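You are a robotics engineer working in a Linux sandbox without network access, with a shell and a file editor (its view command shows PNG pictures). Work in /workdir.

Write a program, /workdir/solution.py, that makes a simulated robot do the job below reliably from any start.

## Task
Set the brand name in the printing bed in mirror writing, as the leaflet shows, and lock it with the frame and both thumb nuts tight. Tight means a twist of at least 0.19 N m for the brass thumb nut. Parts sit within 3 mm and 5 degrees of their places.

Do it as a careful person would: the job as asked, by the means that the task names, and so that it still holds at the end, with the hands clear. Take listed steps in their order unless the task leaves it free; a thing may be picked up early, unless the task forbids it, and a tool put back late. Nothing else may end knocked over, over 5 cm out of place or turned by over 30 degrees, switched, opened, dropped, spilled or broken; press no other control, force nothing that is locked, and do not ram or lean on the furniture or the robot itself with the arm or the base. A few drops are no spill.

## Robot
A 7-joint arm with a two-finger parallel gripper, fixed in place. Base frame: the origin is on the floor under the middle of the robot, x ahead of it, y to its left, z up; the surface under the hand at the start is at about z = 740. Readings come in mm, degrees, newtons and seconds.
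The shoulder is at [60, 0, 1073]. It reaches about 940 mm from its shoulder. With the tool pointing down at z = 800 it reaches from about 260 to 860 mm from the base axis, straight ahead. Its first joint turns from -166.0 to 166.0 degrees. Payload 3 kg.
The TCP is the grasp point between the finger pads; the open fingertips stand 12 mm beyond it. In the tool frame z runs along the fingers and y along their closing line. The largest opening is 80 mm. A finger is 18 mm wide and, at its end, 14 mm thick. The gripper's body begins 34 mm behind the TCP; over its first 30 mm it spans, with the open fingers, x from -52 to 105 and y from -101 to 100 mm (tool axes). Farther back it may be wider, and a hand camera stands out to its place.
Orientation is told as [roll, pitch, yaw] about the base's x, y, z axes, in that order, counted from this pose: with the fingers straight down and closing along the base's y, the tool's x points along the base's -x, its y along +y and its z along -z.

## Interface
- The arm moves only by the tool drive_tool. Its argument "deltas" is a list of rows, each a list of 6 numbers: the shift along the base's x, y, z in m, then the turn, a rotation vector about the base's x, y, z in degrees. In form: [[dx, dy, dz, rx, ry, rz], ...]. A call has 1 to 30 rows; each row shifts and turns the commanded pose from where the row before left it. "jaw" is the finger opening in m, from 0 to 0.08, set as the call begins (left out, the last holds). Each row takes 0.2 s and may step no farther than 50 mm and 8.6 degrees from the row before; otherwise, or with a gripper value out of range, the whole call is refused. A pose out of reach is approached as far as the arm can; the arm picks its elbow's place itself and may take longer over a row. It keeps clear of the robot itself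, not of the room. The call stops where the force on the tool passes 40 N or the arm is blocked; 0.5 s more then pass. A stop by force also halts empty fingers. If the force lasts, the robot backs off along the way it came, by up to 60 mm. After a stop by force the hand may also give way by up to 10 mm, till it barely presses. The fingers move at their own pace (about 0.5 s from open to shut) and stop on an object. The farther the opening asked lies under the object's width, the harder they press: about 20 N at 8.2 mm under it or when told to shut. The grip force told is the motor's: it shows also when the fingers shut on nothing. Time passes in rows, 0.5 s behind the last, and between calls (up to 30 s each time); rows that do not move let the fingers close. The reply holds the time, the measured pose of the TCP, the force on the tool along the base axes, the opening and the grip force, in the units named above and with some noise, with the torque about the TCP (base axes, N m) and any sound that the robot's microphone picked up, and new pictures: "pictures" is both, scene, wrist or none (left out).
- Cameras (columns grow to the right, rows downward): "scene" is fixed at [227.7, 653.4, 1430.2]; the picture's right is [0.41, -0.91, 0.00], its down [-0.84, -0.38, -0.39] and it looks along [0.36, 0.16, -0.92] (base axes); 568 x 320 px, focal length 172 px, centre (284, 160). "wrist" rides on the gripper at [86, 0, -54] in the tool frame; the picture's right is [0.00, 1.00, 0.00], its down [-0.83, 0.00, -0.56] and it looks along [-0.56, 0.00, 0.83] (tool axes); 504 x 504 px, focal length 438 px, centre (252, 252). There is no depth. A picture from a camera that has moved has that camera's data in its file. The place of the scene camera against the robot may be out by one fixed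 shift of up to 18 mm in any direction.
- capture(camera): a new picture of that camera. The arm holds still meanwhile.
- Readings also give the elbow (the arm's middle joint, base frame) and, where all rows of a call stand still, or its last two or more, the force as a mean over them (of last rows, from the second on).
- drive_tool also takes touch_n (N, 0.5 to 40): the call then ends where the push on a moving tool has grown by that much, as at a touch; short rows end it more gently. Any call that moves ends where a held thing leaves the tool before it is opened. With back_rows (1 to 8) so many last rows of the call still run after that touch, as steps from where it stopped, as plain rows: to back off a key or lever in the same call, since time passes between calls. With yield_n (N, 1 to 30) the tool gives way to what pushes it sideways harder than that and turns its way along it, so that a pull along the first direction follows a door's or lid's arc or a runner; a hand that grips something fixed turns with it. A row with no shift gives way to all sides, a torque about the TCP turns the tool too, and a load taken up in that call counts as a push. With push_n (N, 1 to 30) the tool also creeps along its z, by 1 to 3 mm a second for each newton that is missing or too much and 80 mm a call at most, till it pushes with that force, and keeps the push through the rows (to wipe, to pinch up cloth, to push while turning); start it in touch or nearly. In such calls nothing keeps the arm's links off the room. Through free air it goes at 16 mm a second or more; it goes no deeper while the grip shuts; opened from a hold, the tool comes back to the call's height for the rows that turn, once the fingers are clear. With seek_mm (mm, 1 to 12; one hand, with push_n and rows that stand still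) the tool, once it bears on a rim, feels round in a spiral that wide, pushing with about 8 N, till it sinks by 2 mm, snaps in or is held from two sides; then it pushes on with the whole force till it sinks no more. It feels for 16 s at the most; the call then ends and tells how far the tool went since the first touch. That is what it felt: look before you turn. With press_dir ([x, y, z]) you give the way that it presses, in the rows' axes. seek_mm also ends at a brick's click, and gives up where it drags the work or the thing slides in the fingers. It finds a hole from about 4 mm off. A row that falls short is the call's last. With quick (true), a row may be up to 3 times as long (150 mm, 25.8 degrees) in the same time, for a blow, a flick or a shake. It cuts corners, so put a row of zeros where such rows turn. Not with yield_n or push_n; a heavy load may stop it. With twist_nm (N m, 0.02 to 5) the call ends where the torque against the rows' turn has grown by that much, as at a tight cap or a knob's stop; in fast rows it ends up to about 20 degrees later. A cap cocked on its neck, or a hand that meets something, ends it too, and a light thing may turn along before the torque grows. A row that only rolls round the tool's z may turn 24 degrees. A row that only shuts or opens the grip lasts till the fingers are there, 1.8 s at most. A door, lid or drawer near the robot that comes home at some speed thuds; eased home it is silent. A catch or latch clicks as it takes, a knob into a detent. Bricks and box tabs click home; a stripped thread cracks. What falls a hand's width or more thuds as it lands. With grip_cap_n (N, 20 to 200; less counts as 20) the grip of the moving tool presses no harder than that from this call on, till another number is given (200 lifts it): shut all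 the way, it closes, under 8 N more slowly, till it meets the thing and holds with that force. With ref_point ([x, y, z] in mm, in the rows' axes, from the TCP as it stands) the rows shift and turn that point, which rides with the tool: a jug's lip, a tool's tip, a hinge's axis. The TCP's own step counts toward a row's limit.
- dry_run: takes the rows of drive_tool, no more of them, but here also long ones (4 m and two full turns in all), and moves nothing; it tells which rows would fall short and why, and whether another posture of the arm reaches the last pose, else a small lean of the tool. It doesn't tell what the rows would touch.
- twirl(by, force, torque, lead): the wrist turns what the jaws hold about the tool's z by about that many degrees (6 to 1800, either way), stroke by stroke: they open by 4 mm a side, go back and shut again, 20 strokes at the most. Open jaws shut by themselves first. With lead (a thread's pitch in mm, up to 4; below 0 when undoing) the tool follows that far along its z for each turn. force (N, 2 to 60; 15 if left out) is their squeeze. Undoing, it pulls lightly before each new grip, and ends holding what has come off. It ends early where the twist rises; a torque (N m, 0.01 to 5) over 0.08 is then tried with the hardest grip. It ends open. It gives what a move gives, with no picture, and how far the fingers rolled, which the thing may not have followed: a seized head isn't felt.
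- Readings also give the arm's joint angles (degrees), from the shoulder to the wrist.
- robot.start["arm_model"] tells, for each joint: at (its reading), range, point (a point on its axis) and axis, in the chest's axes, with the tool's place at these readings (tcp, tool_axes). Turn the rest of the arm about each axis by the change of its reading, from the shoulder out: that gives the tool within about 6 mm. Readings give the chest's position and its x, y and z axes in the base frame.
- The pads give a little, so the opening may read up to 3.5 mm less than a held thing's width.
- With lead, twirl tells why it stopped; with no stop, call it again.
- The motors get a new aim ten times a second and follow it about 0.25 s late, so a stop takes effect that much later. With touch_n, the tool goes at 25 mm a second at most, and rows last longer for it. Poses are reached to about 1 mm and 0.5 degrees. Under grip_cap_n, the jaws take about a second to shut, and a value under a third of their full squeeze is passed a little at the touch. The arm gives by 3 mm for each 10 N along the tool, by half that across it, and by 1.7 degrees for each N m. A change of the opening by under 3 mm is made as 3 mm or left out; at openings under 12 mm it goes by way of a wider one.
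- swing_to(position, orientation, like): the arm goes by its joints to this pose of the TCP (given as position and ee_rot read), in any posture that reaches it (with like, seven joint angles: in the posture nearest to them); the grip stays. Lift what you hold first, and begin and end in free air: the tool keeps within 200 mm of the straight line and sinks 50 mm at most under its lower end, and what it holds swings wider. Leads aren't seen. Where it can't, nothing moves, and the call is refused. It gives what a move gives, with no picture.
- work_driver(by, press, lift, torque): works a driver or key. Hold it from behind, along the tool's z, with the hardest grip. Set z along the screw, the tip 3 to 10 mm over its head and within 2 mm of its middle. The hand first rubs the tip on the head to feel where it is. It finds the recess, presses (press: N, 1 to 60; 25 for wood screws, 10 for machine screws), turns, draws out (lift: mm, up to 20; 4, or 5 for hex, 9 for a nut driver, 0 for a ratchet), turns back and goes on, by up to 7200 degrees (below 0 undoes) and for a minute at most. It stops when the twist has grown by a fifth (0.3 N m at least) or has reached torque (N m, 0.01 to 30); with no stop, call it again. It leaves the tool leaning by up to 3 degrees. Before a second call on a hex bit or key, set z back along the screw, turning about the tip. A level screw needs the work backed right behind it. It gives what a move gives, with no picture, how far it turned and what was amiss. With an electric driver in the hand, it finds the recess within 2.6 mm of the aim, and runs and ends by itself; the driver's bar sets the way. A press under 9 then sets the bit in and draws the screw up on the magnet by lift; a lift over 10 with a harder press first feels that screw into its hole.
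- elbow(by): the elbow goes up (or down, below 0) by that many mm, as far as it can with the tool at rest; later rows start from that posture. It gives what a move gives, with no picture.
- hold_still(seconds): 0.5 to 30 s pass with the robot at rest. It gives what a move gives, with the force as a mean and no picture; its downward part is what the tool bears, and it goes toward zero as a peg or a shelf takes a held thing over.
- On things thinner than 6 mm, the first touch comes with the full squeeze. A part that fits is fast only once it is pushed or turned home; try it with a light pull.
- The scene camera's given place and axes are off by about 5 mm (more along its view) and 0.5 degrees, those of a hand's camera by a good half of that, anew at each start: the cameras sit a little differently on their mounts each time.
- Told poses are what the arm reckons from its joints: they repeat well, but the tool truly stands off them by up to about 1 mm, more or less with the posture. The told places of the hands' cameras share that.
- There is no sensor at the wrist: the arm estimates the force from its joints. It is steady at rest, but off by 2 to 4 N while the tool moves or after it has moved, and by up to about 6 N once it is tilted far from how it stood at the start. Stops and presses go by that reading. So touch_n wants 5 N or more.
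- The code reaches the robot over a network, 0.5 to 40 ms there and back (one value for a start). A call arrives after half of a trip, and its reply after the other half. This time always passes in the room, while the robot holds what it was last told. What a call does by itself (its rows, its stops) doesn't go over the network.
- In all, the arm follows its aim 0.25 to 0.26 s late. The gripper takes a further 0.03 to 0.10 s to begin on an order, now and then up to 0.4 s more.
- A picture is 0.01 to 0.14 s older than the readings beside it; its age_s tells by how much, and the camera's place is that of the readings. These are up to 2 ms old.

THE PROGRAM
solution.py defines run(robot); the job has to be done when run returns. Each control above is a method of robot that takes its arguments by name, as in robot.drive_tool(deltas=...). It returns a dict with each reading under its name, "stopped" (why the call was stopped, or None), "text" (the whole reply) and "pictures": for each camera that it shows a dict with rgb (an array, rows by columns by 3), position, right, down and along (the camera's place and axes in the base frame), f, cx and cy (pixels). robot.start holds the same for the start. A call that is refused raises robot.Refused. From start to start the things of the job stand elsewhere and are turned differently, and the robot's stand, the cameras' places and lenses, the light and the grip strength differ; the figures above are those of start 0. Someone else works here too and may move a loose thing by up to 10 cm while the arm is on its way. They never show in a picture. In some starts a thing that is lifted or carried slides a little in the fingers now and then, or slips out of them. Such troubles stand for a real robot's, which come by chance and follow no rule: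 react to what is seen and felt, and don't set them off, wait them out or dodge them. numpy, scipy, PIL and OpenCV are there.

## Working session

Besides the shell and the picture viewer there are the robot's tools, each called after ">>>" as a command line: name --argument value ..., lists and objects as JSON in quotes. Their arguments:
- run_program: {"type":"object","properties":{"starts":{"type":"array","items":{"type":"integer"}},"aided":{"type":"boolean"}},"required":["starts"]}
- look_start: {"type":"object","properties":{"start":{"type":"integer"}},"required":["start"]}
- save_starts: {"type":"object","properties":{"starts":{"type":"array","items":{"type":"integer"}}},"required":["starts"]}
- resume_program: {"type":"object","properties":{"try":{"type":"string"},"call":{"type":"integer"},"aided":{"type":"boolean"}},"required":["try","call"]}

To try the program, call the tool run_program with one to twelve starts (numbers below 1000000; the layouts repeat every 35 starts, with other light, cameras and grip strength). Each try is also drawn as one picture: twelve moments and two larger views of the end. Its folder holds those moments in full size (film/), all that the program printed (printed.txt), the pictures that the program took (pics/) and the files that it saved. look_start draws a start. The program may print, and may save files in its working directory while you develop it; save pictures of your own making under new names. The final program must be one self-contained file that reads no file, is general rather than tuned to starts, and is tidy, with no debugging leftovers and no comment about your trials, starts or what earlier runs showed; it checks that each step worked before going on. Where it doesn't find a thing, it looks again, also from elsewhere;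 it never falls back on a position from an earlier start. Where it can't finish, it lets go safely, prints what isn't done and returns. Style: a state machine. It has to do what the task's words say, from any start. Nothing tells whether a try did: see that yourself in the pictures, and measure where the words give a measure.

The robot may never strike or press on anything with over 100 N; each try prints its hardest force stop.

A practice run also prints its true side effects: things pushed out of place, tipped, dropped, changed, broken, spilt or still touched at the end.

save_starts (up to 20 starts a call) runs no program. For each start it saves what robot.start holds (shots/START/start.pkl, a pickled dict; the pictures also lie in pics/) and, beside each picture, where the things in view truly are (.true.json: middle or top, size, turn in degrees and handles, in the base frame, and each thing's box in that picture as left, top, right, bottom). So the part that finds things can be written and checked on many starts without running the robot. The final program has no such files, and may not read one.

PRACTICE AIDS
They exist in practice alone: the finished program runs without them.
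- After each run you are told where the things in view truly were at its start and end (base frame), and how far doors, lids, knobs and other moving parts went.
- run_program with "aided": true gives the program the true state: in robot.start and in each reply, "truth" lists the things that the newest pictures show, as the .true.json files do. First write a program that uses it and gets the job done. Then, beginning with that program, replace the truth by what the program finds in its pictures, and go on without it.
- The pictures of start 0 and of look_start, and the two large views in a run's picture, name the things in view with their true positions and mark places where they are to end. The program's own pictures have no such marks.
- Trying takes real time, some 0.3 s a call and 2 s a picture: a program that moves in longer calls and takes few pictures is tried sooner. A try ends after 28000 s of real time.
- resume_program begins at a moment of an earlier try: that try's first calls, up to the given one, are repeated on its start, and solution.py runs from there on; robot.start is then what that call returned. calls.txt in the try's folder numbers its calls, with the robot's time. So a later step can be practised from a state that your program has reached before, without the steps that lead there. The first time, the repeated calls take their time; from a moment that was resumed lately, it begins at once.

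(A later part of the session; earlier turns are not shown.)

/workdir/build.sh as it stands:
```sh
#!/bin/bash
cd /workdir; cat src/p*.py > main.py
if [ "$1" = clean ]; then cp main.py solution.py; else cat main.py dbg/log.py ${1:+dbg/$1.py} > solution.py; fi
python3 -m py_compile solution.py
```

```bash
cd /workdir && ./build.sh clean && wc solution.py && sed -n 1,420p solution.py
```

```text
 1989 11476 96616 solution.py
"""Sets the brand name in the printing bed in mirror writing and locks it with frame and nuts.

Lengths are in mm, angles in degrees, and a pose is a 4 x 4 matrix in the base frame.

The hand frame lies in the TCP. Its z points from the fingers up to the wrist, its y along the
closing line and its x away from the wrist camera. The frame of a part lies in the middle of its
underside. The bed's y points away from its yellow strip, and a letter's y to the letter's head.
"""
import contextlib
import enum
import itertools
from collections import Counter, namedtuple

import cv2
import numpy as np
from numpy.linalg import inv, norm
from scipy.spatial.transform import Rotation


# ---------------------------------------------------------------------------------------------
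# Geometry
# ---------------------------------------------------------------------------------------------

UP = np.array([0.0, 0.0, 1.0])


def pose(x=0.0, y=0.0, z=0.0, yaw=0.0, pitch=0.0, roll=0.0):
    matrix = np.eye(4)
    matrix[:3, :3] = Rotation.from_euler("xyz", [roll, pitch, yaw], degrees=True).as_matrix()
    matrix[:3, 3] = x, y, z
    return matrix


def nudge(step):
    """The pose of a small shift (three numbers) and turn (three more)."""
    matrix = np.eye(4)
    matrix[:3, :3] = Rotation.from_rotvec(step[3:6], degrees=True).as_matrix()
    matrix[:3, 3] = step[:3]
    return matrix


def apply(matrix, points):
    return np.asarray(points, float) @ matrix[:3, :3].T + matrix[:3, 3]


def raised(matrix, by):
    return pose(z=by) @ matrix


def unit(vectors):
    return vectors / (norm(vectors, axis=-1, keepdims=True) + 1e-12)


def wrap(angle):
    return (angle + 180.0) % 360.0 - 180.0


def yaw_of(matrix):
    return np.degrees(np.arctan2(matrix[1, 0], matrix[0, 0]))


def tilt_of(matrix):
    return np.degrees(np.arccos(np.clip(matrix[2, 2], -1.0, 1.0)))


def turn_between(first, second):
    return Rotation.from_matrix(second[:3, :3] @ first[:3, :3].T).as_rotvec(degrees=True)


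def step_between(first, second):
    """The nudge that takes the first pose to the second, in the first one's axes."""
    change = inv(first) @ second
    return np.r_[change[:3, 3], turn_between(np.eye(4), change)]


def apart(first, second):
    """The level distance between two poses."""
    return norm(first[:2, 3] - second[:2, 3])


def rectangle(half_x, half_y, x=0.0, y=0.0):
    return [(x - half_x, y - half_y), (x + half_x, y - half_y),
            (x + half_x, y + half_y), (x - half_x, y + half_y)]


def arc(x, y, radius, first, last, count):
    angles = np.radians(np.linspace(first, last, count))
    return list(zip(x + radius * np.cos(angles), y + radius * np.sin(angles)))


def circle(radius, x=0.0, count=24):
    return arc(x, 0.0, radius, 0, 360, count + 1)[:-1]


def mirrored(right_half):
    return right_half + [(-x, y) for x, y in reversed(right_half) if x]


def box(half_x, half_y, bottom, top, x=0.0, y=0.0):
    return np.array([(x - half_x, y - half_y, bottom), (x + half_x, y + half_y, top)])


def bounds(points):
    return np.array([np.min(points, 0), np.max(points, 0)])


def corners(boxes):
    return np.array([corner for low_high in boxes for corner in itertools.product(*low_high.T)])


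def hidden_by(boxes, points, eye):
    """Which points the boxes hide from the eye."""
    hidden = np.zeros(len(points), bool)
    rays = eye - points + 1e-9
    for low, high in boxes:
        ends = np.stack([low + 0.1 - points, high - 0.1 - points]) / rays
        enter, leave = ends.min(0).max(1), ends.max(0).min(1)
        hidden |= (enter < leave) & (leave > 0)
    return hidden


# ---------------------------------------------------------------------------------------------
# The parts of the kit
# ---------------------------------------------------------------------------------------------

BRAND = "MARLICOT"              # in the leaflet's order, from the bed's +x end on
SYMMETRIC = "IO"                # these read the same when turned half round
WIDTH = dict(M=30.0, A=25.8, R=22.9, L=20.0, I=12.6, C=21.9, O=24.4, T=21.0)
FOOT_LENGTH, FOOT_TOP = 44.0, 10.5
BODY_LENGTH, BODY_TOP, GLYPH_TOP = 36.0, 29.2, 32.0

BED_LENGTH, BED_WIDTH, BED_UNDERSIDE, BED_TOP = 304.0, 72.0, 2.5, 22.0
POCKET_LENGTH, POCKET_WIDTH, POCKET_FLOOR = 182.4, 45.6, 12.0
STRIP_LENGTH, STRIP_WIDTH = 80.0, 6.0
STUD_X, STUD_TOP, THREAD_PITCH = 130.0, 38.0, 1.0

FRAME_LENGTH, FRAME_WIDTH, FRAME_THICKNESS = 292.0, 56.0, 5.0
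WINDOW_LENGTH, WINDOW_WIDTH, HOLE_RADIUS = 184.4, 38.6, 3.7
FRAME_SEAT = POCKET_FLOOR + FOOT_TOP

NUT_RADIUS, NUT_BORE, NUT_COLLAR, NUT_HEIGHT = 12.5, 3.2, 3.4, 14.0
COLLAR_RADIUS = 8.0
NUT_SEAT = FRAME_SEAT + FRAME_THICKNESS
NUT_START = STUD_TOP - 5.2      # a nut slips this far down its stud before the thread takes

LEAFLET_WIDTH, LEAFLET_LENGTH, LEAFLET_LEAN = 420.0, 301.0, 30.0

# The mirrored letters as seen from above; outlines run anticlockwise and holes clockwise.
GLYPHS = dict(
    M=[mirrored([(0.85, -10.4), (8.5, 4.4), (8.5, -14), (13.05, -14), (13.05, 14), (8.25, 14),
                 (0, -1.9)])],
    A=[mirrored([(4.7, -8.3), (6.3, -14), (10.9, -14), (3.7, 14)]),
       [(0, 9.6), (3.55, -3.7), (-3.55, -3.7)]],
    R=[[(4.85, -14), (9.5, -14), (9.5, 14)] + arc(-0.9, 5.5, 8.55, 90, 250, 9)
       + [(-9.3, -14), (-4.3, -14), (1.4, -3.05), (4.85, -3.05)],
       [(4.85, 9.4), (4.85, 1.6)] + arc(-0.9, 5.5, 3.9, 270, 90, 7)],
    L=[[(-8, -14), (8, -14), (8, 14), (3.4, 14), (3.4, -9.4), (-8, -9.4)]],
    I=[rectangle(2.3, 14)],
    C=[arc(-0.15, -4.9, 9.05, -164, 0, 10) + arc(-0.15, 4.9, 9.05, 0, 164, 10)
       + arc(-0.15, 4.9, 4.4, 164, 0, 8) + arc(-0.15, -4.9, 4.4, 0, -164, 8)],
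    O=[arc(0, 3.8, 10.2, 0, 180, 11) + arc(0, -3.8, 10.2, 180, 360, 11),
       arc(0, -3.8, 5.6, 360, 180, 9) + arc(0, 3.8, 5.6, 180, 0, 9)],
    T=[mirrored([(2.3, -14), (2.3, 9.4), (8.5, 9.4), (8.5, 14)])],
)

# The step in colour that is met on crossing an edge outward.
ANY = np.zeros(3)
BRIGHTER = np.array([1.0, 1.0, 1.0]) / np.sqrt(3)
LESS_RED = np.array([-1.0, 2.0, -1.0]) / np.sqrt(6)
LESS_YELLOW = np.array([-1.0, -1.0, 2.0]) / np.sqrt(6)
LESS_WARM = np.array([-1.0, 0.0, 1.0]) / np.sqrt(2)


class Prism:
    """An upright prism, told by the edges that a camera sees of it.

    The colour steps are those of its top edge where the wall under it is hidden (rim) or seen
    (crease), of the lower edge of a seen wall (base) and of its upright outline (side). An edge
    with the step None is not used.
    """

    def __init__(self, outline, bottom, top, spacing, rim=None, crease=None, base=None, side=None):
        self.outline = np.array(outline, float)
        self.bottom, self.top, self.spacing = bottom, top, spacing
        self.rim, self.crease, self.base, self.side = rim, crease, base, side
        runs = np.roll(self.outline, -1, 0) - self.outline
        lengths = norm(runs, axis=1)
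        self.normals = np.c_[runs[:, 1], -runs[:, 0]] / lengths[:, None]
        counts = np.maximum(1, (lengths / spacing).astype(int))
        self.wall = np.repeat(np.arange(len(runs)), counts)
        shares = np.concatenate([(np.arange(count) + 0.5) / count for count in counts])
        self.points = self.outline[self.wall] + runs[self.wall] * shares[:, None]

    def edges(self, eye):
        """Rows of point, direction and colour step; outward is to the direction's right."""
        offset = ((eye[:2] - self.outline) * self.normals).sum(1)
        normals = self.normals[self.wall]
        directions = np.c_[-normals[:, 1], normals[:, 0], np.zeros(len(normals))]
        seen = offset[self.wall] > 0
        reach = norm(np.c_[self.points, np.full(len(seen), self.top)] - eye, axis=1)
        plain = offset[self.wall] * (self.top - self.bottom) / reach ** 2 > 0.006
        rows = [np.empty((0, 9))]
        for step, chosen, z in ((self.rim, ~seen, self.top), (self.crease, plain, self.top),
                                (self.base, seen if self.crease is None else plain, self.bottom)):
            if step is not None:
                rows.append(np.c_[self.points, np.full(len(seen), z), directions,
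                                  np.tile(step, (len(seen), 1))][chosen])
        if self.side is not None:
            heights = np.arange(self.bottom + 1.0, self.top - 0.5, self.spacing)
            for corner, before, after in zip(self.outline, np.roll(offset, 1) > 0, offset > 0):
                if before != after:
                    rows.append([[*corner, z, 0, 0, 1 if before else -1, *self.side]
                                 for z in heights])
        return np.vstack(rows)


class Shape:
    """Prisms that give a thing's edges, boxes that give its bulk, and boxes that hide edges.

    Its solids are the corners of the convex pieces that make up its silhouette, and its balance
    is its centre of mass. Seen from below, it shows the prisms of its underside, if it has such;
    those are told in a frame that is turned over about x.
    """

    def __init__(self, prisms, boxes, screens=(), solids=None, glyph=(), balance=0.0, underside=()):
        self.prisms, self.boxes, self.screens, self.glyph = prisms, boxes, screens, glyph
        self.balance, self.underside = balance * UP, underside
        self.solids = solids or [corners([part]) for part in boxes]
        self.outline = np.vstack([np.empty((0, 3)), *self.solids, *glyph])

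    def edges(self, eye):
        if self.underside and eye[2] < 0:
            over = np.array([1, -1, -1, 1, -1, -1, 1, 1, 1])
            return np.vstack([prism.edges(eye * over[:3]) for prism in self.underside]) * over
        rows = np.vstack([prism.edges(eye) for prism in self.prisms])
        return rows[~hidden_by(self.screens, rows[:, :3], eye)]

    def behind(self, screens):
        """The same shape with further boxes that may hide its edges."""
        return Shape(self.prisms, self.boxes, [*self.screens, *screens])


def extruded(outline, *levels):
    return np.array([(x, y, z) for z in levels for x, y in outline])


def glyph_prisms(letter):
    return [Prism(loop, BODY_TOP, GLYPH_TOP, 0.7, rim=LESS_RED, base=LESS_RED)
            for loop in GLYPHS[letter]]


def block_shape(letter):
    half = WIDTH[letter] / 2
    wood = dict(spacing=1.0, rim=LESS_WARM, side=LESS_WARM)
    foot, body = box(half, FOOT_LENGTH / 2, 0, FOOT_TOP), box(half, BODY_LENGTH / 2, 0, BODY_TOP)
    return Shape([Prism(rectangle(half, FOOT_LENGTH / 2), 0, FOOT_TOP, base=LESS_WARM, **wood),
                  Prism(rectangle(half, BODY_LENGTH / 2), FOOT_TOP, BODY_TOP, **wood),
                  *glyph_prisms(letter)],
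                 [foot, box(half, BODY_LENGTH / 2, 0, GLYPH_TOP)], [foot, body],
                 [corners([foot]), corners([body])],
                 [extruded(loop, z) for z in (BODY_TOP, GLYPH_TOP) for loop in GLYPHS[letter]],
                 balance=14.0)


def bed_shape():
    half_x, half_y = BED_LENGTH / 2, BED_WIDTH / 2
    pocket = rectangle(POCKET_LENGTH / 2, POCKET_WIDTH / 2)[::-1]
    strip = rectangle(STRIP_LENGTH / 2, STRIP_WIDTH / 2, y=STRIP_WIDTH / 2 - half_y)
    rail = (BED_WIDTH - POCKET_WIDTH) / 4
    end = (BED_LENGTH - POCKET_LENGTH) / 4
    walls = [box(half_x, rail, 0, BED_TOP, y=side * (half_y - rail)) for side in (-1, 1)]
    walls += [box(end, half_y, 0, BED_TOP, x=side * (half_x - end)) for side in (-1, 1)]
    studs = [box(4, 4, 0, STUD_TOP, x=side * STUD_X) for side in (-1, 1)]
    return Shape([Prism(rectangle(half_x, half_y), BED_UNDERSIDE, BED_TOP, 2.5,
                        rim=BRIGHTER, crease=-BRIGHTER),
                  Prism(pocket, POCKET_FLOOR, BED_TOP, 2.5, crease=-BRIGHTER, base=BRIGHTER),
                  Prism(strip, BED_TOP, BED_TOP, 1.5, rim=LESS_YELLOW, base=LESS_YELLOW)],
                 [box(half_x, half_y, 0, POCKET_FLOOR), *walls, *studs], walls)


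def frame_shape():
    half_x, half_y = FRAME_LENGTH / 2, FRAME_WIDTH / 2
    window = rectangle(WINDOW_LENGTH / 2, WINDOW_WIDTH / 2)[::-1]
    holes = [circle(HOLE_RADIUS, side * STUD_X, 16)[::-1] for side in (-1, 1)]
    return Shape([Prism(loop, 0, FRAME_THICKNESS, 2.0, rim=ANY, crease=ANY, base=ANY)
                  for loop in (rectangle(half_x, half_y), window)]
                 + [Prism(loop, 0, FRAME_THICKNESS, 0.7, rim=-BRIGHTER) for loop in holes],
                 [box(half_x, half_y, 0, FRAME_THICKNESS)], balance=FRAME_THICKNESS / 2)


def leaflet_shape():
    """The printed sheet, in a frame whose y runs up the sheet from its lower edge."""
    sheet = rectangle(LEAFLET_WIDTH / 2, LEAFLET_LENGTH / 2, y=LEAFLET_LENGTH / 2)
    return Shape([Prism(sheet, 0, 0, 5.0, rim=-BRIGHTER, base=-BRIGHTER)],
                 [box(LEAFLET_WIDTH / 2, LEAFLET_LENGTH / 2, -3, 0, y=LEAFLET_LENGTH / 2)])


def nut_shape():
    def prisms(bottom, top, face):
        return [Prism(circle(NUT_RADIUS, count=36), bottom, top, 1.0,
                      rim=ANY, crease=ANY, base=ANY),
                Prism(circle(NUT_BORE, count=16)[::-1], face - NUT_HEIGHT, face - 0.5, 0.5,
                      rim=-BRIGHTER, crease=-BRIGHTER)]

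    return Shape(prisms(NUT_COLLAR, NUT_HEIGHT, NUT_HEIGHT),
                 [box(NUT_RADIUS, NUT_RADIUS, 0, NUT_HEIGHT)],
                 solids=[extruded(circle(NUT_RADIUS, count=12), NUT_COLLAR, NUT_HEIGHT),
                         extruded(circle(COLLAR_RADIUS, count=12), 0, NUT_COLLAR)],
                 balance=8.2, underside=prisms(-NUT_HEIGHT, -NUT_COLLAR, 0.0))


NUTS = ("first nut", "second nut")
BED, LEAFLET, NUT = bed_shape(), leaflet_shape(), nut_shape()
STRIP = Shape([], [box(STRIP_LENGTH / 2, STRIP_WIDTH / 2, BED_TOP, BED_TOP,
                       y=(STRIP_WIDTH - BED_WIDTH) / 2)])
SHAPES = {**{letter: block_shape(letter) for letter in BRAND}, "frame": frame_shape(),
          **{nut: NUT for nut in NUTS}}
FACES = {letter: Shape(glyph_prisms(letter), []) for letter in BRAND}


# ---------------------------------------------------------------------------------------------
# Pictures and fitting shapes to them
# ---------------------------------------------------------------------------------------------

FINGER_TIP, FINGER_HALF_WIDTH, FINGER_THICKNESS = 12.0, 9.0, 14.0

Fit = namedtuple("Fit", "pose matched shown")   # shares of the edges: matched, and in view


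def best_of(fits):
    return max(fits, key=lambda found: found.matched)


def hand_pose(reading):
    return pose(*reading["position"], *reading["ee_rot"][::-1])


def finger_boxes(opening, margin=0.0):
    """Each finger as its slim end and two steps of its thicker root."""
    steps = ((FINGER_THICKNESS, -FINGER_TIP, 8.0), (20.0, 8.0, 20.0), (27.0, 20.0, 34.0))
    return [box(FINGER_HALF_WIDTH + margin, thickness / 2 + margin, bottom, top,
                y=side * (opening + thickness) / 2)
            for side in (-1, 1) for thickness, bottom, top in steps]


class Camera:
    """The wrist camera; its mount is its pose in the hand frame."""

    def __init__(self, reading):
        picture = reading["pictures"]["wrist"]
        eye = np.eye(4)
        axes = np.array([picture["right"], picture["down"], picture["along"]], float).T
        eye[:3, :3] = Rotation.from_matrix(axes).as_matrix()
        eye[:3, 3] = picture["position"]
        self.told_mount = self.mount = inv(hand_pose(reading)) @ eye
        self.focal = picture["f"]
        self.centre = np.array([picture["cx"], picture["cy"]]) - 0.5

    def project(self, points):
        return self.focal * points[..., :2] / np.maximum(points[..., 2:], 1.0) + self.centre


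class View:
    """A wrist picture with the hand's pose, and which of its pixels the hand leaves open."""

    def __init__(self, reading, camera, held_corners=None):
        self.camera = camera
        self.hand = hand_pose(reading)
        self.rgb = cv2.GaussianBlur(reading["pictures"]["wrist"]["rgb"].astype(np.float32),
                                    (0, 0), 0.7)
        self.whole = np.zeros(self.rgb.shape[:2], np.uint8)
        self.whole[3:-3, 3:-3] = 1
        self.open = self.whole.copy()
        for finger in finger_boxes(reading["grip_width"], margin=2.0):
            self.cover(self.open, corners([finger + [[0, 0, -2], [0, 0, 0]]]))
        if held_corners is not None:
            self.cover(self.open, held_corners)

    def cover(self, mask, points_in_hand):
        pixels = self.camera.project(apply(inv(self.camera.mount), points_in_hand))
        cv2.fillConvexPoly(mask, cv2.convexHull(np.round(pixels).astype(np.int32)), 0)

    def cover_thing(self, mask, shape, place, margin):
        for part in shape.boxes:
            self.cover(mask, apply(inv(self.hand) @ place, corners([part + [[-margin], [margin]]])))

    @property
    def eye(self):
        return self.hand @ self.camera.mount

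    def project(self, points):
        return self.camera.project(apply(inv(self.eye), points))

    def cast(self, pixels, z):
        """Where the rays of these pixels meet the level z."""
        flat = (np.asarray(pixels, float) - self.camera.centre) / self.camera.focal
        rays = np.concatenate([flat, np.ones_like(flat[..., :1])], -1) @ self.eye[:3, :3].T
        return self.eye[:3, 3] + rays * (z - self.eye[2, 3]) / np.minimum(rays[..., 2:], -0.05)

    def shows(self, points):
        return sample(self.open, self.project(points), cv2.INTER_NEAREST) > 0


def sample(image, pixels, how=cv2.INTER_LINEAR):
    """The image's values at these pixels; zero outside of it."""
    flat = np.asarray(pixels, np.float32).reshape(-1, 2)
    padded = np.zeros((len(flat) // 1024 + 1, 1024, 2), np.float32)
    padded.reshape(-1, 2)[:len(flat)] = np.clip(flat, -10, 10000)
    values = cv2.remap(image, padded, None, how).reshape(-1, *image.shape[2:])
    return values[:len(flat)].reshape(np.shape(pixels)[:-1] + image.shape[2:])


def projected_edges(view, shape, in_camera, mask):
    """The shape's edges that are in view: points, pixels, outward normals and colour steps."""
    rows = shape.edges(inv(in_camera)[:3, 3])
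    pixels = view.camera.project(apply(in_camera, rows[:, :3]))
    ahead = view.camera.project(apply(in_camera, rows[:, :3] + 0.1 * rows[:, 3:6])) - pixels
    normals = unit(np.c_[-ahead[:, 1], ahead[:, 0]])
    shown = sample(mask, pixels, cv2.INTER_NEAREST) > 0
    return (rows[shown, :3], pixels[shown], normals[shown], rows[shown, 6:],
```

```bash
cd /workdir && sed -n 420,900p solution.py
```

```text
    return (rows[shown, :3], pixels[shown], normals[shown], rows[shown, 6:],
            shown.sum() / max(len(rows), 1))


def edge_strengths(view, pixels, normals, steps, offsets):
    """How plainly the picture shows each edge's colour step at these offsets along its normal."""
    along = np.c_[-normals[:, 1], normals[:, 0]]
    line = pixels[:, None] + offsets[None, :, None] * normals[:, None]
    change = sum(side * sample(view.rgb, line + (0.6 * side * normals + k * along)[:, None])
                 for side in (-1, 1) for k in (-1.2, 0, 1.2)) / 3.6
    return np.where(steps.any(1)[:, None], (change * steps[:, None]).sum(-1), norm(change, axis=-1))


def match_edges(view, shape, in_camera, radius, mask):
    """Seeks each edge point within the radius: points, found pixels, normals, and the counts."""
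    points, pixels, normals, steps, shown = projected_edges(view, shape, in_camera, mask)
    offsets = np.arange(-radius - 0.5, radius + 0.75, 0.5)
    strength = edge_strengths(view, pixels, normals, steps, offsets)
    before, here, after = strength[:, :-2], strength[:, 1:-1], strength[:, 2:]
    merit = np.where((here >= before) & (here > after) & (here > 2.5), np.sqrt(np.abs(here)), 0)
    best = np.argmax(merit * np.exp(-(offsets[1:-1] / radius) ** 2), 1)
    each = np.arange(len(best)), best
    found = merit[each] > 0
    bend = np.minimum(before[each] - 2 * here[each] + after[each], -1e-6)
    offset = offsets[1:-1][best] + 0.25 * (before[each] - after[each]) / bend
    targets = pixels + normals * offset[:, None]
    return points[found], targets[found], normals[found], len(points), shown


def align(views, shape, placing, spread, radii, held=False, start=None):
    """Adjusts the numbers that placing(numbers, view) turns into the shape's pose in the camera.

    spread is how far each number may be expected from zero. Gives the numbers, the share of the
    edges in view that the pictures bear out, and the largest share of edges in any view.
    """
    spread = np.asarray(spread, float)
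    numbers = np.zeros(len(spread)) if start is None else np.array(start, float)
    free = np.flatnonzero(spread)

    def misses(values):
        return np.concatenate([
            ((view.camera.project(apply(placing(values, view), points)) - targets) * normals).sum(1)
            for view, (points, targets, normals, _, _) in zip(views, matches)])

    for radius in radii:
        matches = [match_edges(view, shape, placing(numbers, view), radius,
                               view.whole if held else view.open) for view in views]
        miss = misses(numbers)
        slopes = np.array([(misses(numbers + 0.01 * change) - miss) / 0.01
                           for change in np.eye(len(spread))[free]]).T
        step = np.zeros(len(free))
        for scale in (radius / 2, radius / 3, radius / 4, radius / 5, radius / 5):
            weights = 0.3 / (1 + ((miss + slopes @ step) / scale) ** 2)
            step = -np.linalg.solve(
                slopes.T @ (slopes * weights[:, None]) + np.diag(spread[free] ** -2),
                slopes.T @ (weights * miss) + numbers[free] / spread[free] ** 2)
        numbers[free] += step
    sought = sum(match[3] for match in matches)
    matched = (np.abs(misses(numbers)) < 1.0).sum() / max(sought, 1)
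    return numbers, matched, max(match[4] for match in matches)


def fit(views, shape, guess, spread, radii=(8, 5, 3, 2, 2)):
    """Refines a thing's pose; spread is the doubt about its shift and turn, in its own axes."""
    numbers, matched, shown = align(
        views, shape, lambda step, view: inv(view.eye) @ guess @ nudge(step), spread, radii)
    return Fit(guess @ nudge(numbers), matched, shown)


def fit_held(view, shape, guess, spread):
    """Refines the pose of a held thing; the pose and the spread are in the hand frame."""
    numbers, matched, shown = align(
        [view], shape, lambda step, _: inv(view.camera.mount) @ nudge(step) @ guess, spread,
        (16, 10, 6, 4, 2, 2), held=True)
    return Fit(nudge(numbers) @ guess, matched, shown)


def calibrate(views, bed, height_spread):
    """Refines the camera's mount together with the bed's pose, from views of several sides."""
    camera = views[0].camera
    start = np.r_[np.zeros(6), step_between(camera.told_mount, camera.mount)]

    def placing(numbers, view):
        return inv(view.hand @ camera.told_mount @ nudge(numbers[6:])) @ bed @ nudge(numbers[:6])

    spread = (6, 6, height_spread, 0, 0, 2, 3, 3, 5, 0.3, 0.3, 0.3)
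    numbers, matched, shown = align(views, BED, placing, spread, (12, 8, 5, 3, 2, 2), start=start)
    camera.mount = camera.told_mount @ nudge(numbers[6:])
    return Fit(bed @ nudge(numbers[:6]), matched, shown)


def edge_score(views, shape, guess, slack):
    """How well the pictures show the shape's edges within slack pixels of a rough pose."""
    scores = [[0.0] * 20]
    for view in views:
        in_camera = inv(view.eye) @ guess
        _, pixels, normals, steps, _ = projected_edges(view, shape, in_camera, view.open)
        strength = edge_strengths(view, pixels, normals, steps, np.arange(-slack, slack + 0.5))
        scores.append(np.clip(strength.max(1) / 10.0, 0, 1))
    return np.concatenate(scores).mean()


def blobs(mask, least):
    """The pixels of each connected patch of the mask that has at least so many."""
    count, labels, stats, _ = cv2.connectedComponentsWithStats(mask.astype(np.uint8))
    return [np.argwhere(labels == k)[:, ::-1] for k in range(1, count) if stats[k, 4] >= least]


def whole_blobs(mask, view, least):
    """Those blobs that are cut off neither by the picture's border nor by the hand."""
    inner = cv2.erode(view.open, np.ones((3, 3)))
    return [pixels for pixels in blobs(mask & (view.open > 0), least)
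            if inner[pixels[:, 1], pixels[:, 0]].all()]


# ---------------------------------------------------------------------------------------------
# Finding things
# ---------------------------------------------------------------------------------------------

def find_bed(view, table, shape):
    """The bed, found by its yellow strip, or None."""
    red, green, blue = view.rgb.transpose(2, 0, 1)
    yellow = (green - blue > 0.35 * green + 15) & (green > 0.75 * red) & (green < 1.15 * red)
    fits = []
    for pixels in blobs(yellow & (view.open > 0), 60):
        points = view.cast(pixels, table + BED_TOP)[:, :2].astype(np.float32)
        (x, y), sides, angle = cv2.minAreaRect(points)
        if abs(max(sides) - STRIP_LENGTH) > 15 or min(sides) > 25:
            continue
        for turn in (0, 180):
            strip = pose(x, y, table, angle + turn + (90 if sides[0] < sides[1] else 0))
            guess = strip @ pose(y=BED_WIDTH / 2 + min(sides) / 2 - STRIP_WIDTH)
            fits.append(fit([view], shape, guess, (8, 8, 4, 0, 0, 3), (12, 8, 5, 3, 2, 2)))
    fits = [found for found in fits if found.matched > 0.6 and found.shown > 0.5]
    return best_of(fits).pose if fits else None


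def find_leaflet(view, bed):
    """The leaflet's sheet, which leans back somewhere behind the bed, or None."""
    def sheet(x, y, yaw):
        return bed @ pose(x, y, 4.0, yaw, roll=90.0 - LEAFLET_LEAN)

    def score(place):
        return edge_score([view], LEAFLET, sheet(*place), 4)

    rows = sorted(itertools.product([0], range(150, 360, 7), range(-20, 21, 2)), key=score)
    places = sorted(((x, y, yaw) for _, y, yaw in rows[-6:] for x in range(-180, 181, 8)),
                    key=lambda place: score((place[0], place[1] + place[0] * np.tan(
                        np.radians(place[2])), place[2])))
    fits = [fit([view], LEAFLET, sheet(x, y + x * np.tan(np.radians(yaw)), yaw),
                (10, 3, 10, 0.5, 3, 2), (10, 6, 4, 2, 2)) for x, y, yaw in places[-5:]]
    best = best_of(fits)
    return best.pose if best.matched > 0.55 else None


PATCH = np.stack(np.meshgrid(*[np.arange(-22.0, 23.0)] * 2), -1)


def unit_pattern(patch):
    pattern = cv2.GaussianBlur(patch.astype(np.float32), (0, 0), 1.0).ravel()
    return unit(pattern - pattern.mean())


def glyph_templates():
    """Each letter at each turn, about its centroid: (letter, yaw, centroid) and the patterns."""
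    keys, patterns = [], []
    for letter, loops in GLYPHS.items():
        drawing = np.zeros((400, 400), np.uint8)
        cv2.fillPoly(drawing, [np.int32(np.array(loop) * 10 + 200) for loop in loops], 1)
        centroid = np.argwhere(drawing).mean(0)[::-1] / 10 - 20
        for yaw in range(0, 180 if letter in SYMMETRIC else 360, 6):
            points = PATCH @ pose(yaw=yaw)[:2, :2] + centroid
            keys.append((letter, yaw, centroid))
            patterns.append(unit_pattern(sample(drawing, points * 10 + 200)))
    return keys, np.array(patterns)


GLYPH_KEYS, GLYPH_PATTERNS = glyph_templates()


def find_blocks(view, table):
    """The upright letter blocks in the view, as (letter, fit)."""
    red = view.rgb @ np.float32([1, -2, 1]) > 0.2 * view.rgb.sum(-1) + 5
    face = (BODY_TOP + GLYPH_TOP) / 2
    found = []
    for pixels in whole_blobs(red, view, 50):
        points = view.cast(pixels, table + face)
        if not 22 < max(cv2.minAreaRect(points[:, :2].astype(np.float32))[1]) < 45:
            continue
        alone = np.zeros(red.shape, np.float32)
        alone[pixels[:, 1], pixels[:, 0]] = 1
        middle = points.mean(0)
        patch = sample(alone, view.project(middle + np.dstack([PATCH, 0 * PATCH[..., 0]])))
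        likeness = GLYPH_PATTERNS @ unit_pattern(patch)
        if likeness.max() > 0.7:
            letter, yaw, centroid = GLYPH_KEYS[np.argmax(likeness)]
            guess = pose(*middle[:2], table, yaw) @ pose(*-centroid)
            found.append((letter, fit([view], SHAPES[letter], guess, (3, 3, 0.3, 0, 0, 5),
                                      (5, 3, 2, 2))))
    return [(letter, best) for letter, best in found if best.matched > 0.5 and best.shown > 0.7]


def dark_holes(view, z):
    """Small dark spots on a plain ground at about this level, as (point, colour of the ground)."""
    middle = view.cast(view.camera.centre, z)
    steps = np.arange(-320.0, 321.0)
    points = middle + np.dstack([*np.meshgrid(steps, steps), np.zeros((len(steps),) * 2)])
    pixels = view.project(points).astype(np.float32)
    level = cv2.remap(view.rgb, pixels, None, cv2.INTER_LINEAR)
    radius = norm(PATCH[12:-12, 12:-12], axis=-1)
    core, ring = radius < 2.5, (radius > 6) & (radius < 9.5)
    grey = level.mean(-1)
    depth = 1 - (cv2.filter2D(grey, -1, core / core.sum()) + 8) / (
        cv2.erode(grey, ring.astype(np.uint8)) + 8)
    ground = cv2.filter2D(level, -1, ring / ring.sum())
    peaks = (depth > 0.15) & (depth == cv2.dilate(depth, np.ones((13, 13))))
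    return [(point, colour) for point, colour in zip(points[peaks], ground[peaks])
            if view.shows(point)]


def brassy(colour):
    red, green, blue = colour
    return green - blue > 0.08 * green + 10 and green > 0.6 * red


def fit_nut(views, guess, spread):
    """Refines a nut's pose, and finds out which way round it lies."""
    first, second = (fit(views, NUT, place, spread, (5, 3, 2, 2))
                     for place in (guess, guess @ pose(z=NUT_HEIGHT, roll=180)))
    return second if second.matched > first.matched + 0.02 else first


def find_nuts(view, z):
    """The nuts that lie flat on this level, either way up."""
    fits = [fit_nut([view], pose(*point[:2], z), (3, 3, 0.3, 0, 0, 0))
            for point, colour in dark_holes(view, z + NUT_HEIGHT - 1) if brassy(colour)]
    return [found for found in fits if found.matched > 0.6 and found.shown > 0.7]


def find_frames(views, level):
    """Fits of the frame, found by its two holes at about this level; it may lie flat or askew."""
    holes = []
    for point, _ in itertools.chain(*(dark_holes(view, level) for view in views)):
        if all(norm(point - other) > 4 for other in holes):
            holes.append(point)
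    guesses = []
    for first, second in itertools.combinations(holes, 2):
        if abs(norm(second - first) - 2 * STUD_X) < 15:
            yaw = np.degrees(np.arctan2(*(second - first)[1::-1]))
            guesses += [pose(*(first + second) / 2, yaw, 0, roll) @ pose(z=-FRAME_THICKNESS)
                        for roll in (-30, -15, 0, 15, 30)]
    guesses.sort(key=lambda guess: -edge_score(views, SHAPES["frame"], guess, 5))
    return [fit(views, SHAPES["frame"], guess, (8, 8, 10, 12, 4, 3), (10, 8, 6, 4, 3, 2, 2))
            for guess in guesses[:5]]


def looks_framed(view, bed):
    """Whether the ends of the bed are covered by the frame, which is lighter than its rails."""
    plates = [(x, y, NUT_SEAT) for x in range(-142, 143, 4) for y in (-22, -16, 16, 22)
              if abs(x) > WINDOW_LENGTH / 2 + 5]
    rails = [(x, y, BED_TOP) for x, y in itertools.product(range(-142, 143, 4), (-32.5, 32.5))
             if abs(x) > WINDOW_LENGTH / 2 + 5]
    light, dark = (sample(view.rgb, view.project(points[view.shows(points)])).mean(-1)
                   for points in (apply(bed, plates), apply(bed, rails)))
    return len(light) > 0 and len(dark) > 0 and light.mean() > 1.35 * dark.mean()


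# The kinds of colour, and what a pixel of each kind counts in the four zones of a silhouette:
# outside, in a ring round it, on its body and on its glyph.
OTHER, WOOD, RED, BRASS, KNOWN_RED, HIDDEN = range(6)
BLOCK_MERITS = [(0, 0, -2, -2), (0, -1, 2, -2), (0, -1, -1, 4), (0, 0, 0, -2), (0, 0, -1, 0),
                (0, 0, 0, 0)]
NUT_MERITS = [(0, 0, -2, 0), (0, 0, 1, 0), (0, 0, -2, 0), (0, -2, 2.5, 0), (0, 0, -1, 0),
              (0, 0, 0, 0)]
QUARTER_TURNS = [nudge([0, 0, 0, *turn])
                 for turn in Rotation.create_group("O").as_rotvec(degrees=True)]


def colour_kinds(view, known):
    """The kind of each pixel's colour; warm ones that the known things account for are hidden."""
    red, green, blue = np.log(view.rgb + 10).transpose(2, 0, 1)
    redness, yellowness = (step - np.median(step) for step in (red - green, green - blue))
    glaring = view.rgb.max(-1) > 235
    warm = (redness + yellowness > 0.28) & (redness > 0.03)
    brass = (yellowness > 0.42) & (yellowness > redness + 0.33)
    wood = warm | glaring & (yellowness > 0.12)
    kinds = np.select([brass, warm & (redness > yellowness + 0.3), wood, glaring],
                      [BRASS, RED, WOOD, HIDDEN], OTHER)
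    untold, glyphs = view.open.copy(), np.zeros_like(view.open)
    for shape, place in known:
        if shape is BED:
            view.cover_thing(untold, STRIP, place, 1.0)
        elif shape is not SHAPES["frame"]:
            view.cover_thing(untold, shape, place, 1.0)
        if shape.glyph and place[2, 2] > 0.99:
            loops = [np.int32(8 * view.project(apply(place, loop))) for loop in shape.glyph]
            cv2.fillPoly(glyphs, loops[len(loops) // 2:], 1, shift=3)
    glyphs = cv2.erode(glyphs, np.ones((3, 3))) > 0
    kinds[(untold == 0) & ~glyphs & (kinds != OTHER) | (view.open == 0)] = HIDDEN
    kinds[glyphs & (kinds == RED)] = KNOWN_RED
    return kinds.astype(np.uint8)


class Silhouettes:
    """Finds a block or a nut that lies anyhow, by the colours that several views show."""

    def __init__(self, views, shape, scene):
        self.views, self.shape, self.scene = views, shape, scene
        self.kinds = [colour_kinds(view, scene.things()) for view in views]
        self.fixed = np.array([box(2000, 2000, -100, 0), *BED.boxes, *scene.seated_boxes()])
        self.bulk = np.vstack([np.vstack([points, (points + np.roll(points, 1, 0)) / 2,
                                          (points + np.roll(points, 2, 0)) / 2])
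                               for points in shape.solids])
        self.cameras = [inv(view.eye) for view in views]
        self.merits = np.array(NUT_MERITS if shape is NUT else BLOCK_MERITS)
        self.middle = pose(z=shape.outline[:, 2].max() / 2)
        self.random = np.random.default_rng(0)

    def lumps(self, near, reach, searched):
        """The likeliest points for the part's middle near a point, but not near searched ones."""
        steps, levels = np.arange(-reach, reach, 4.0), self.scene.table + np.arange(7.0, 65.0, 6.0)
        cells = np.stack(np.meshgrid(near[0] + steps, near[1] + steps, levels), -1).reshape(-1, 3)
        total, count = np.zeros((2, len(cells)))
        for view, kinds in zip(self.views, self.kinds):
            merit = np.float32(self.merits[:, 2:].max(1).clip(-2, 2))[kinds]
            pixels = view.project(cells)
            total += sample(cv2.GaussianBlur(merit, (0, 0), 5), pixels)
            count += sample(view.open, pixels, cv2.INTER_NEAREST)
        score = np.where(count >= 2, total / (count + 0.5), 0)
        for point in searched:
            score[norm(cells - point, axis=1) < 50] = 0
        for _ in range(10):
            if score.max() > 0.4:
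                best = cells[np.argmax(score)]
                score[norm((cells - best) * (1, 1, 0.5), axis=1) < 25] = 0
                yield best

    def likeness(self, place):
        """How well the views bear out this pose of the part; about 1 at best."""
        merit, areas = 0.0, []
        cuts = np.cumsum([len(points) for points in (*self.shape.solids, *self.shape.glyph)])
        for view, camera, kinds in zip(self.views, self.cameras, self.kinds):
            in_camera = camera @ place
            pixels = view.camera.project(apply(in_camera, self.shape.outline))
            low, high = np.int32(pixels.min(0)) - 6, np.int32(pixels.max(0)) + 8
            if low.min() < 0 or (high > kinds.shape[::-1]).any():
                continue
            *pieces, _ = np.split(np.int32((pixels - low) * 8), cuts)
            hulls = [cv2.convexHull(piece) for piece in pieces[:len(self.shape.solids)]]
            loops = pieces[len(hulls):]
            layers = [([hull], 2) for hull in hulls]
            glyph = [(loops[:len(loops) // 2], 3), (loops[len(loops) // 2:], 3)] if loops else []
            faces_eye = -in_camera[:3, 3] @ in_camera[:3, 2] > BODY_TOP
            zones = np.zeros((high - low)[::-1], np.uint8)
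            cv2.polylines(zones, hulls, True, 1, 9, shift=3)
            for outlines, zone in layers + glyph if faces_eye else glyph + layers:
                cv2.fillPoly(zones, outlines, zone, shift=3)
            counts = cv2.calcHist([kinds[low[1]:high[1], low[0]:high[0]], zones], [0, 1], None,
                                  [6, 4], [0, 6, 0, 4]) * (in_camera[2, 3] / 300) ** 2
            merit += (counts * self.merits).sum()
            areas.append(2 * counts[:HIDDEN, 2:].sum() + 0.3 * counts[HIDDEN, 2:].sum())
        bulk = apply(inv(self.scene.bed) @ place, self.bulk)[:, None]
        sunk = np.minimum(bulk - self.fixed[:, 0], self.fixed[:, 1] - bulk).min(2).max()
        return merit / sum(areas) - 0.03 * max(0.0, sunk - 0.5) if len(areas) >= 2 else -1.0

    def moved(self, place, step):
        return place @ self.middle @ step @ inv(self.middle)

    def improved(self, places, count, steps, size):
        """The best of the poses, each improved by random steps, the best first."""
        scored = []
        for place in sorted(places, key=self.likeness)[-count:]:
            best = self.likeness(place)
            for step in self.random.normal(size=(steps, 6)) * size * (1, 1, 1, 3, 3, 3):
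                trial = self.moved(place, nudge(step * (self.random.random(6) < 0.5)))
                likeness = self.likeness(trial)
                if likeness > best:
                    best, place = likeness, trial
            scored.append((best, len(scored), place))
        return [place for _, _, place in sorted(scored, reverse=True)]

    def best_at(self, point):
        """The likeliest pose with the part's middle about at this point."""
        turns = [pose(yaw=yaw) for yaw in range(0, 90, 15)]
        turns += [pose(yaw=yaw, pitch=45) for yaw in range(0, 180, 30)]
        places = [pose(*point) @ turn @ quarter @ inv(self.middle)
                  for turn in turns for quarter in QUARTER_TURNS]
        places = self.improved(self.improved(places, 36, 30, 3.0), 6, 100, 2.0)
        places += [self.moved(places[0], turn) for turn in QUARTER_TURNS]
        return self.improved(self.improved(places, 20, 50, 1.5), 4, 200, 0.7)[0]

    def borne(self, place):
        """Whether the table, something low on it or a known thing may bear the part."""
        points = apply(place, self.bulk)
        return (points[:, 2].min() < self.scene.table + BED_TOP
                or any(gap(shape.boxes, other, points) < 8 for shape, other in self.scene.things()))

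    def find(self, near, reach, searched):
        """The part's pose within reach of a point, or None."""
        places = []
        for place in filter(self.borne, map(self.best_at, self.lumps(near, reach, searched))):
            places.append(place)
            if self.likeness(place) > 0.8:
                break
        for _ in range(5):
            places.sort(key=self.likeness)
            if places and self.likeness(places[-1]) < 0.8:
                places.append(self.best_at((places[-1] @ self.middle)[:3, 3]))
        best = max(places, key=self.likeness, default=None)
        if best is None or self.likeness(best) < (0.58 if self.shape is NUT else 0.68):
            return None
        if self.shape is NUT:
            level = pose(*(best @ self.middle)[:3, 3]) @ inv(self.middle)
            flat = fit_nut(self.views, fit(self.views, NUT, level, (3, 3, 4, 0, 0, 0)).pose,
                           (2, 2, 3, 4, 4, 0))
            best = flat.pose if flat.matched > 0.7 else best
        return best


def clutter_votes(view, known):
    """How much each pixel speaks for an unknown thing; known holds (shape, pose) of the others."""
    told = view.open.copy()
    for shape, place in known:
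        view.cover_thing(told, shape, place, 5.0)
    votes = np.float32(-0.7) * (view.open > told)
    if told.mean() > 0.25:
        shade = np.log(view.rgb + 10)
        shade -= np.median(shade[told > 0], axis=0)
        light = shade.mean(-1)
        plain = (norm(shade - light[..., None], axis=-1) < 0.15) & (light > -0.8)
        votes[plain & (told > 0)] = -100
        for pixels in whole_blobs(~plain & (told > 0), view, 20):
            votes[pixels[:, 1], pixels[:, 0]] = 1
    return votes


# ---------------------------------------------------------------------------------------------
# The arm
# ---------------------------------------------------------------------------------------------

class Arm:
    """Drives the hand through poses, and keeps track of the pose that was commanded last."""

    ROWS_PER_CALL = 30
    MOST_BEARING = 115.0        # farther round to the left, the arm meets the robot's body

    def __init__(self, robot):
        self.robot = robot
        self.reading = robot.start
        self.aim = self.hand
        model = robot.start["arm_model"]
        joints, tcp = np.array(model["point"]), np.array(model["tcp"])
        self.shoulder = joints[1] + robot.start["chest position"]
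        self.upper_arm, self.forearm = norm(joints[3] - joints[1]), norm(joints[5] - joints[3])
        self.forearm_skew = np.arccos(abs(unit(joints[5] - joints[3]) @ model["axis"][4]))
        self.least_bend = model["range"][5][0]
        self.tool_length = abs((tcp - joints[5]) @ model["axis"][6])
        self.wrist_offset = np.sqrt(norm(tcp - joints[5]) ** 2 - self.tool_length ** 2)
        self.roll_middle, self.roll_range = np.mean(model["range"][6]), np.ptp(model["range"][6])

    @property
    def hand(self):
        return hand_pose(self.reading)

    @property
    def opening(self):
        return self.reading["grip_width"]

    @property
    def empty(self):
        """Whether the fingers have shut on nothing."""
        return self.opening < 5.0

    def bearing(self, point):
        return np.degrees(np.arctan2(point[1] - self.shoulder[1], point[0] - self.shoulder[0]))

    def wrist(self, hand):
        """Where the wrist joint is at this pose, with the elbow up."""
        toward = apply(inv(hand), self.shoulder)[:2]
        return apply(hand, [*(self.wrist_offset * toward / norm(toward)), self.tool_length])
```

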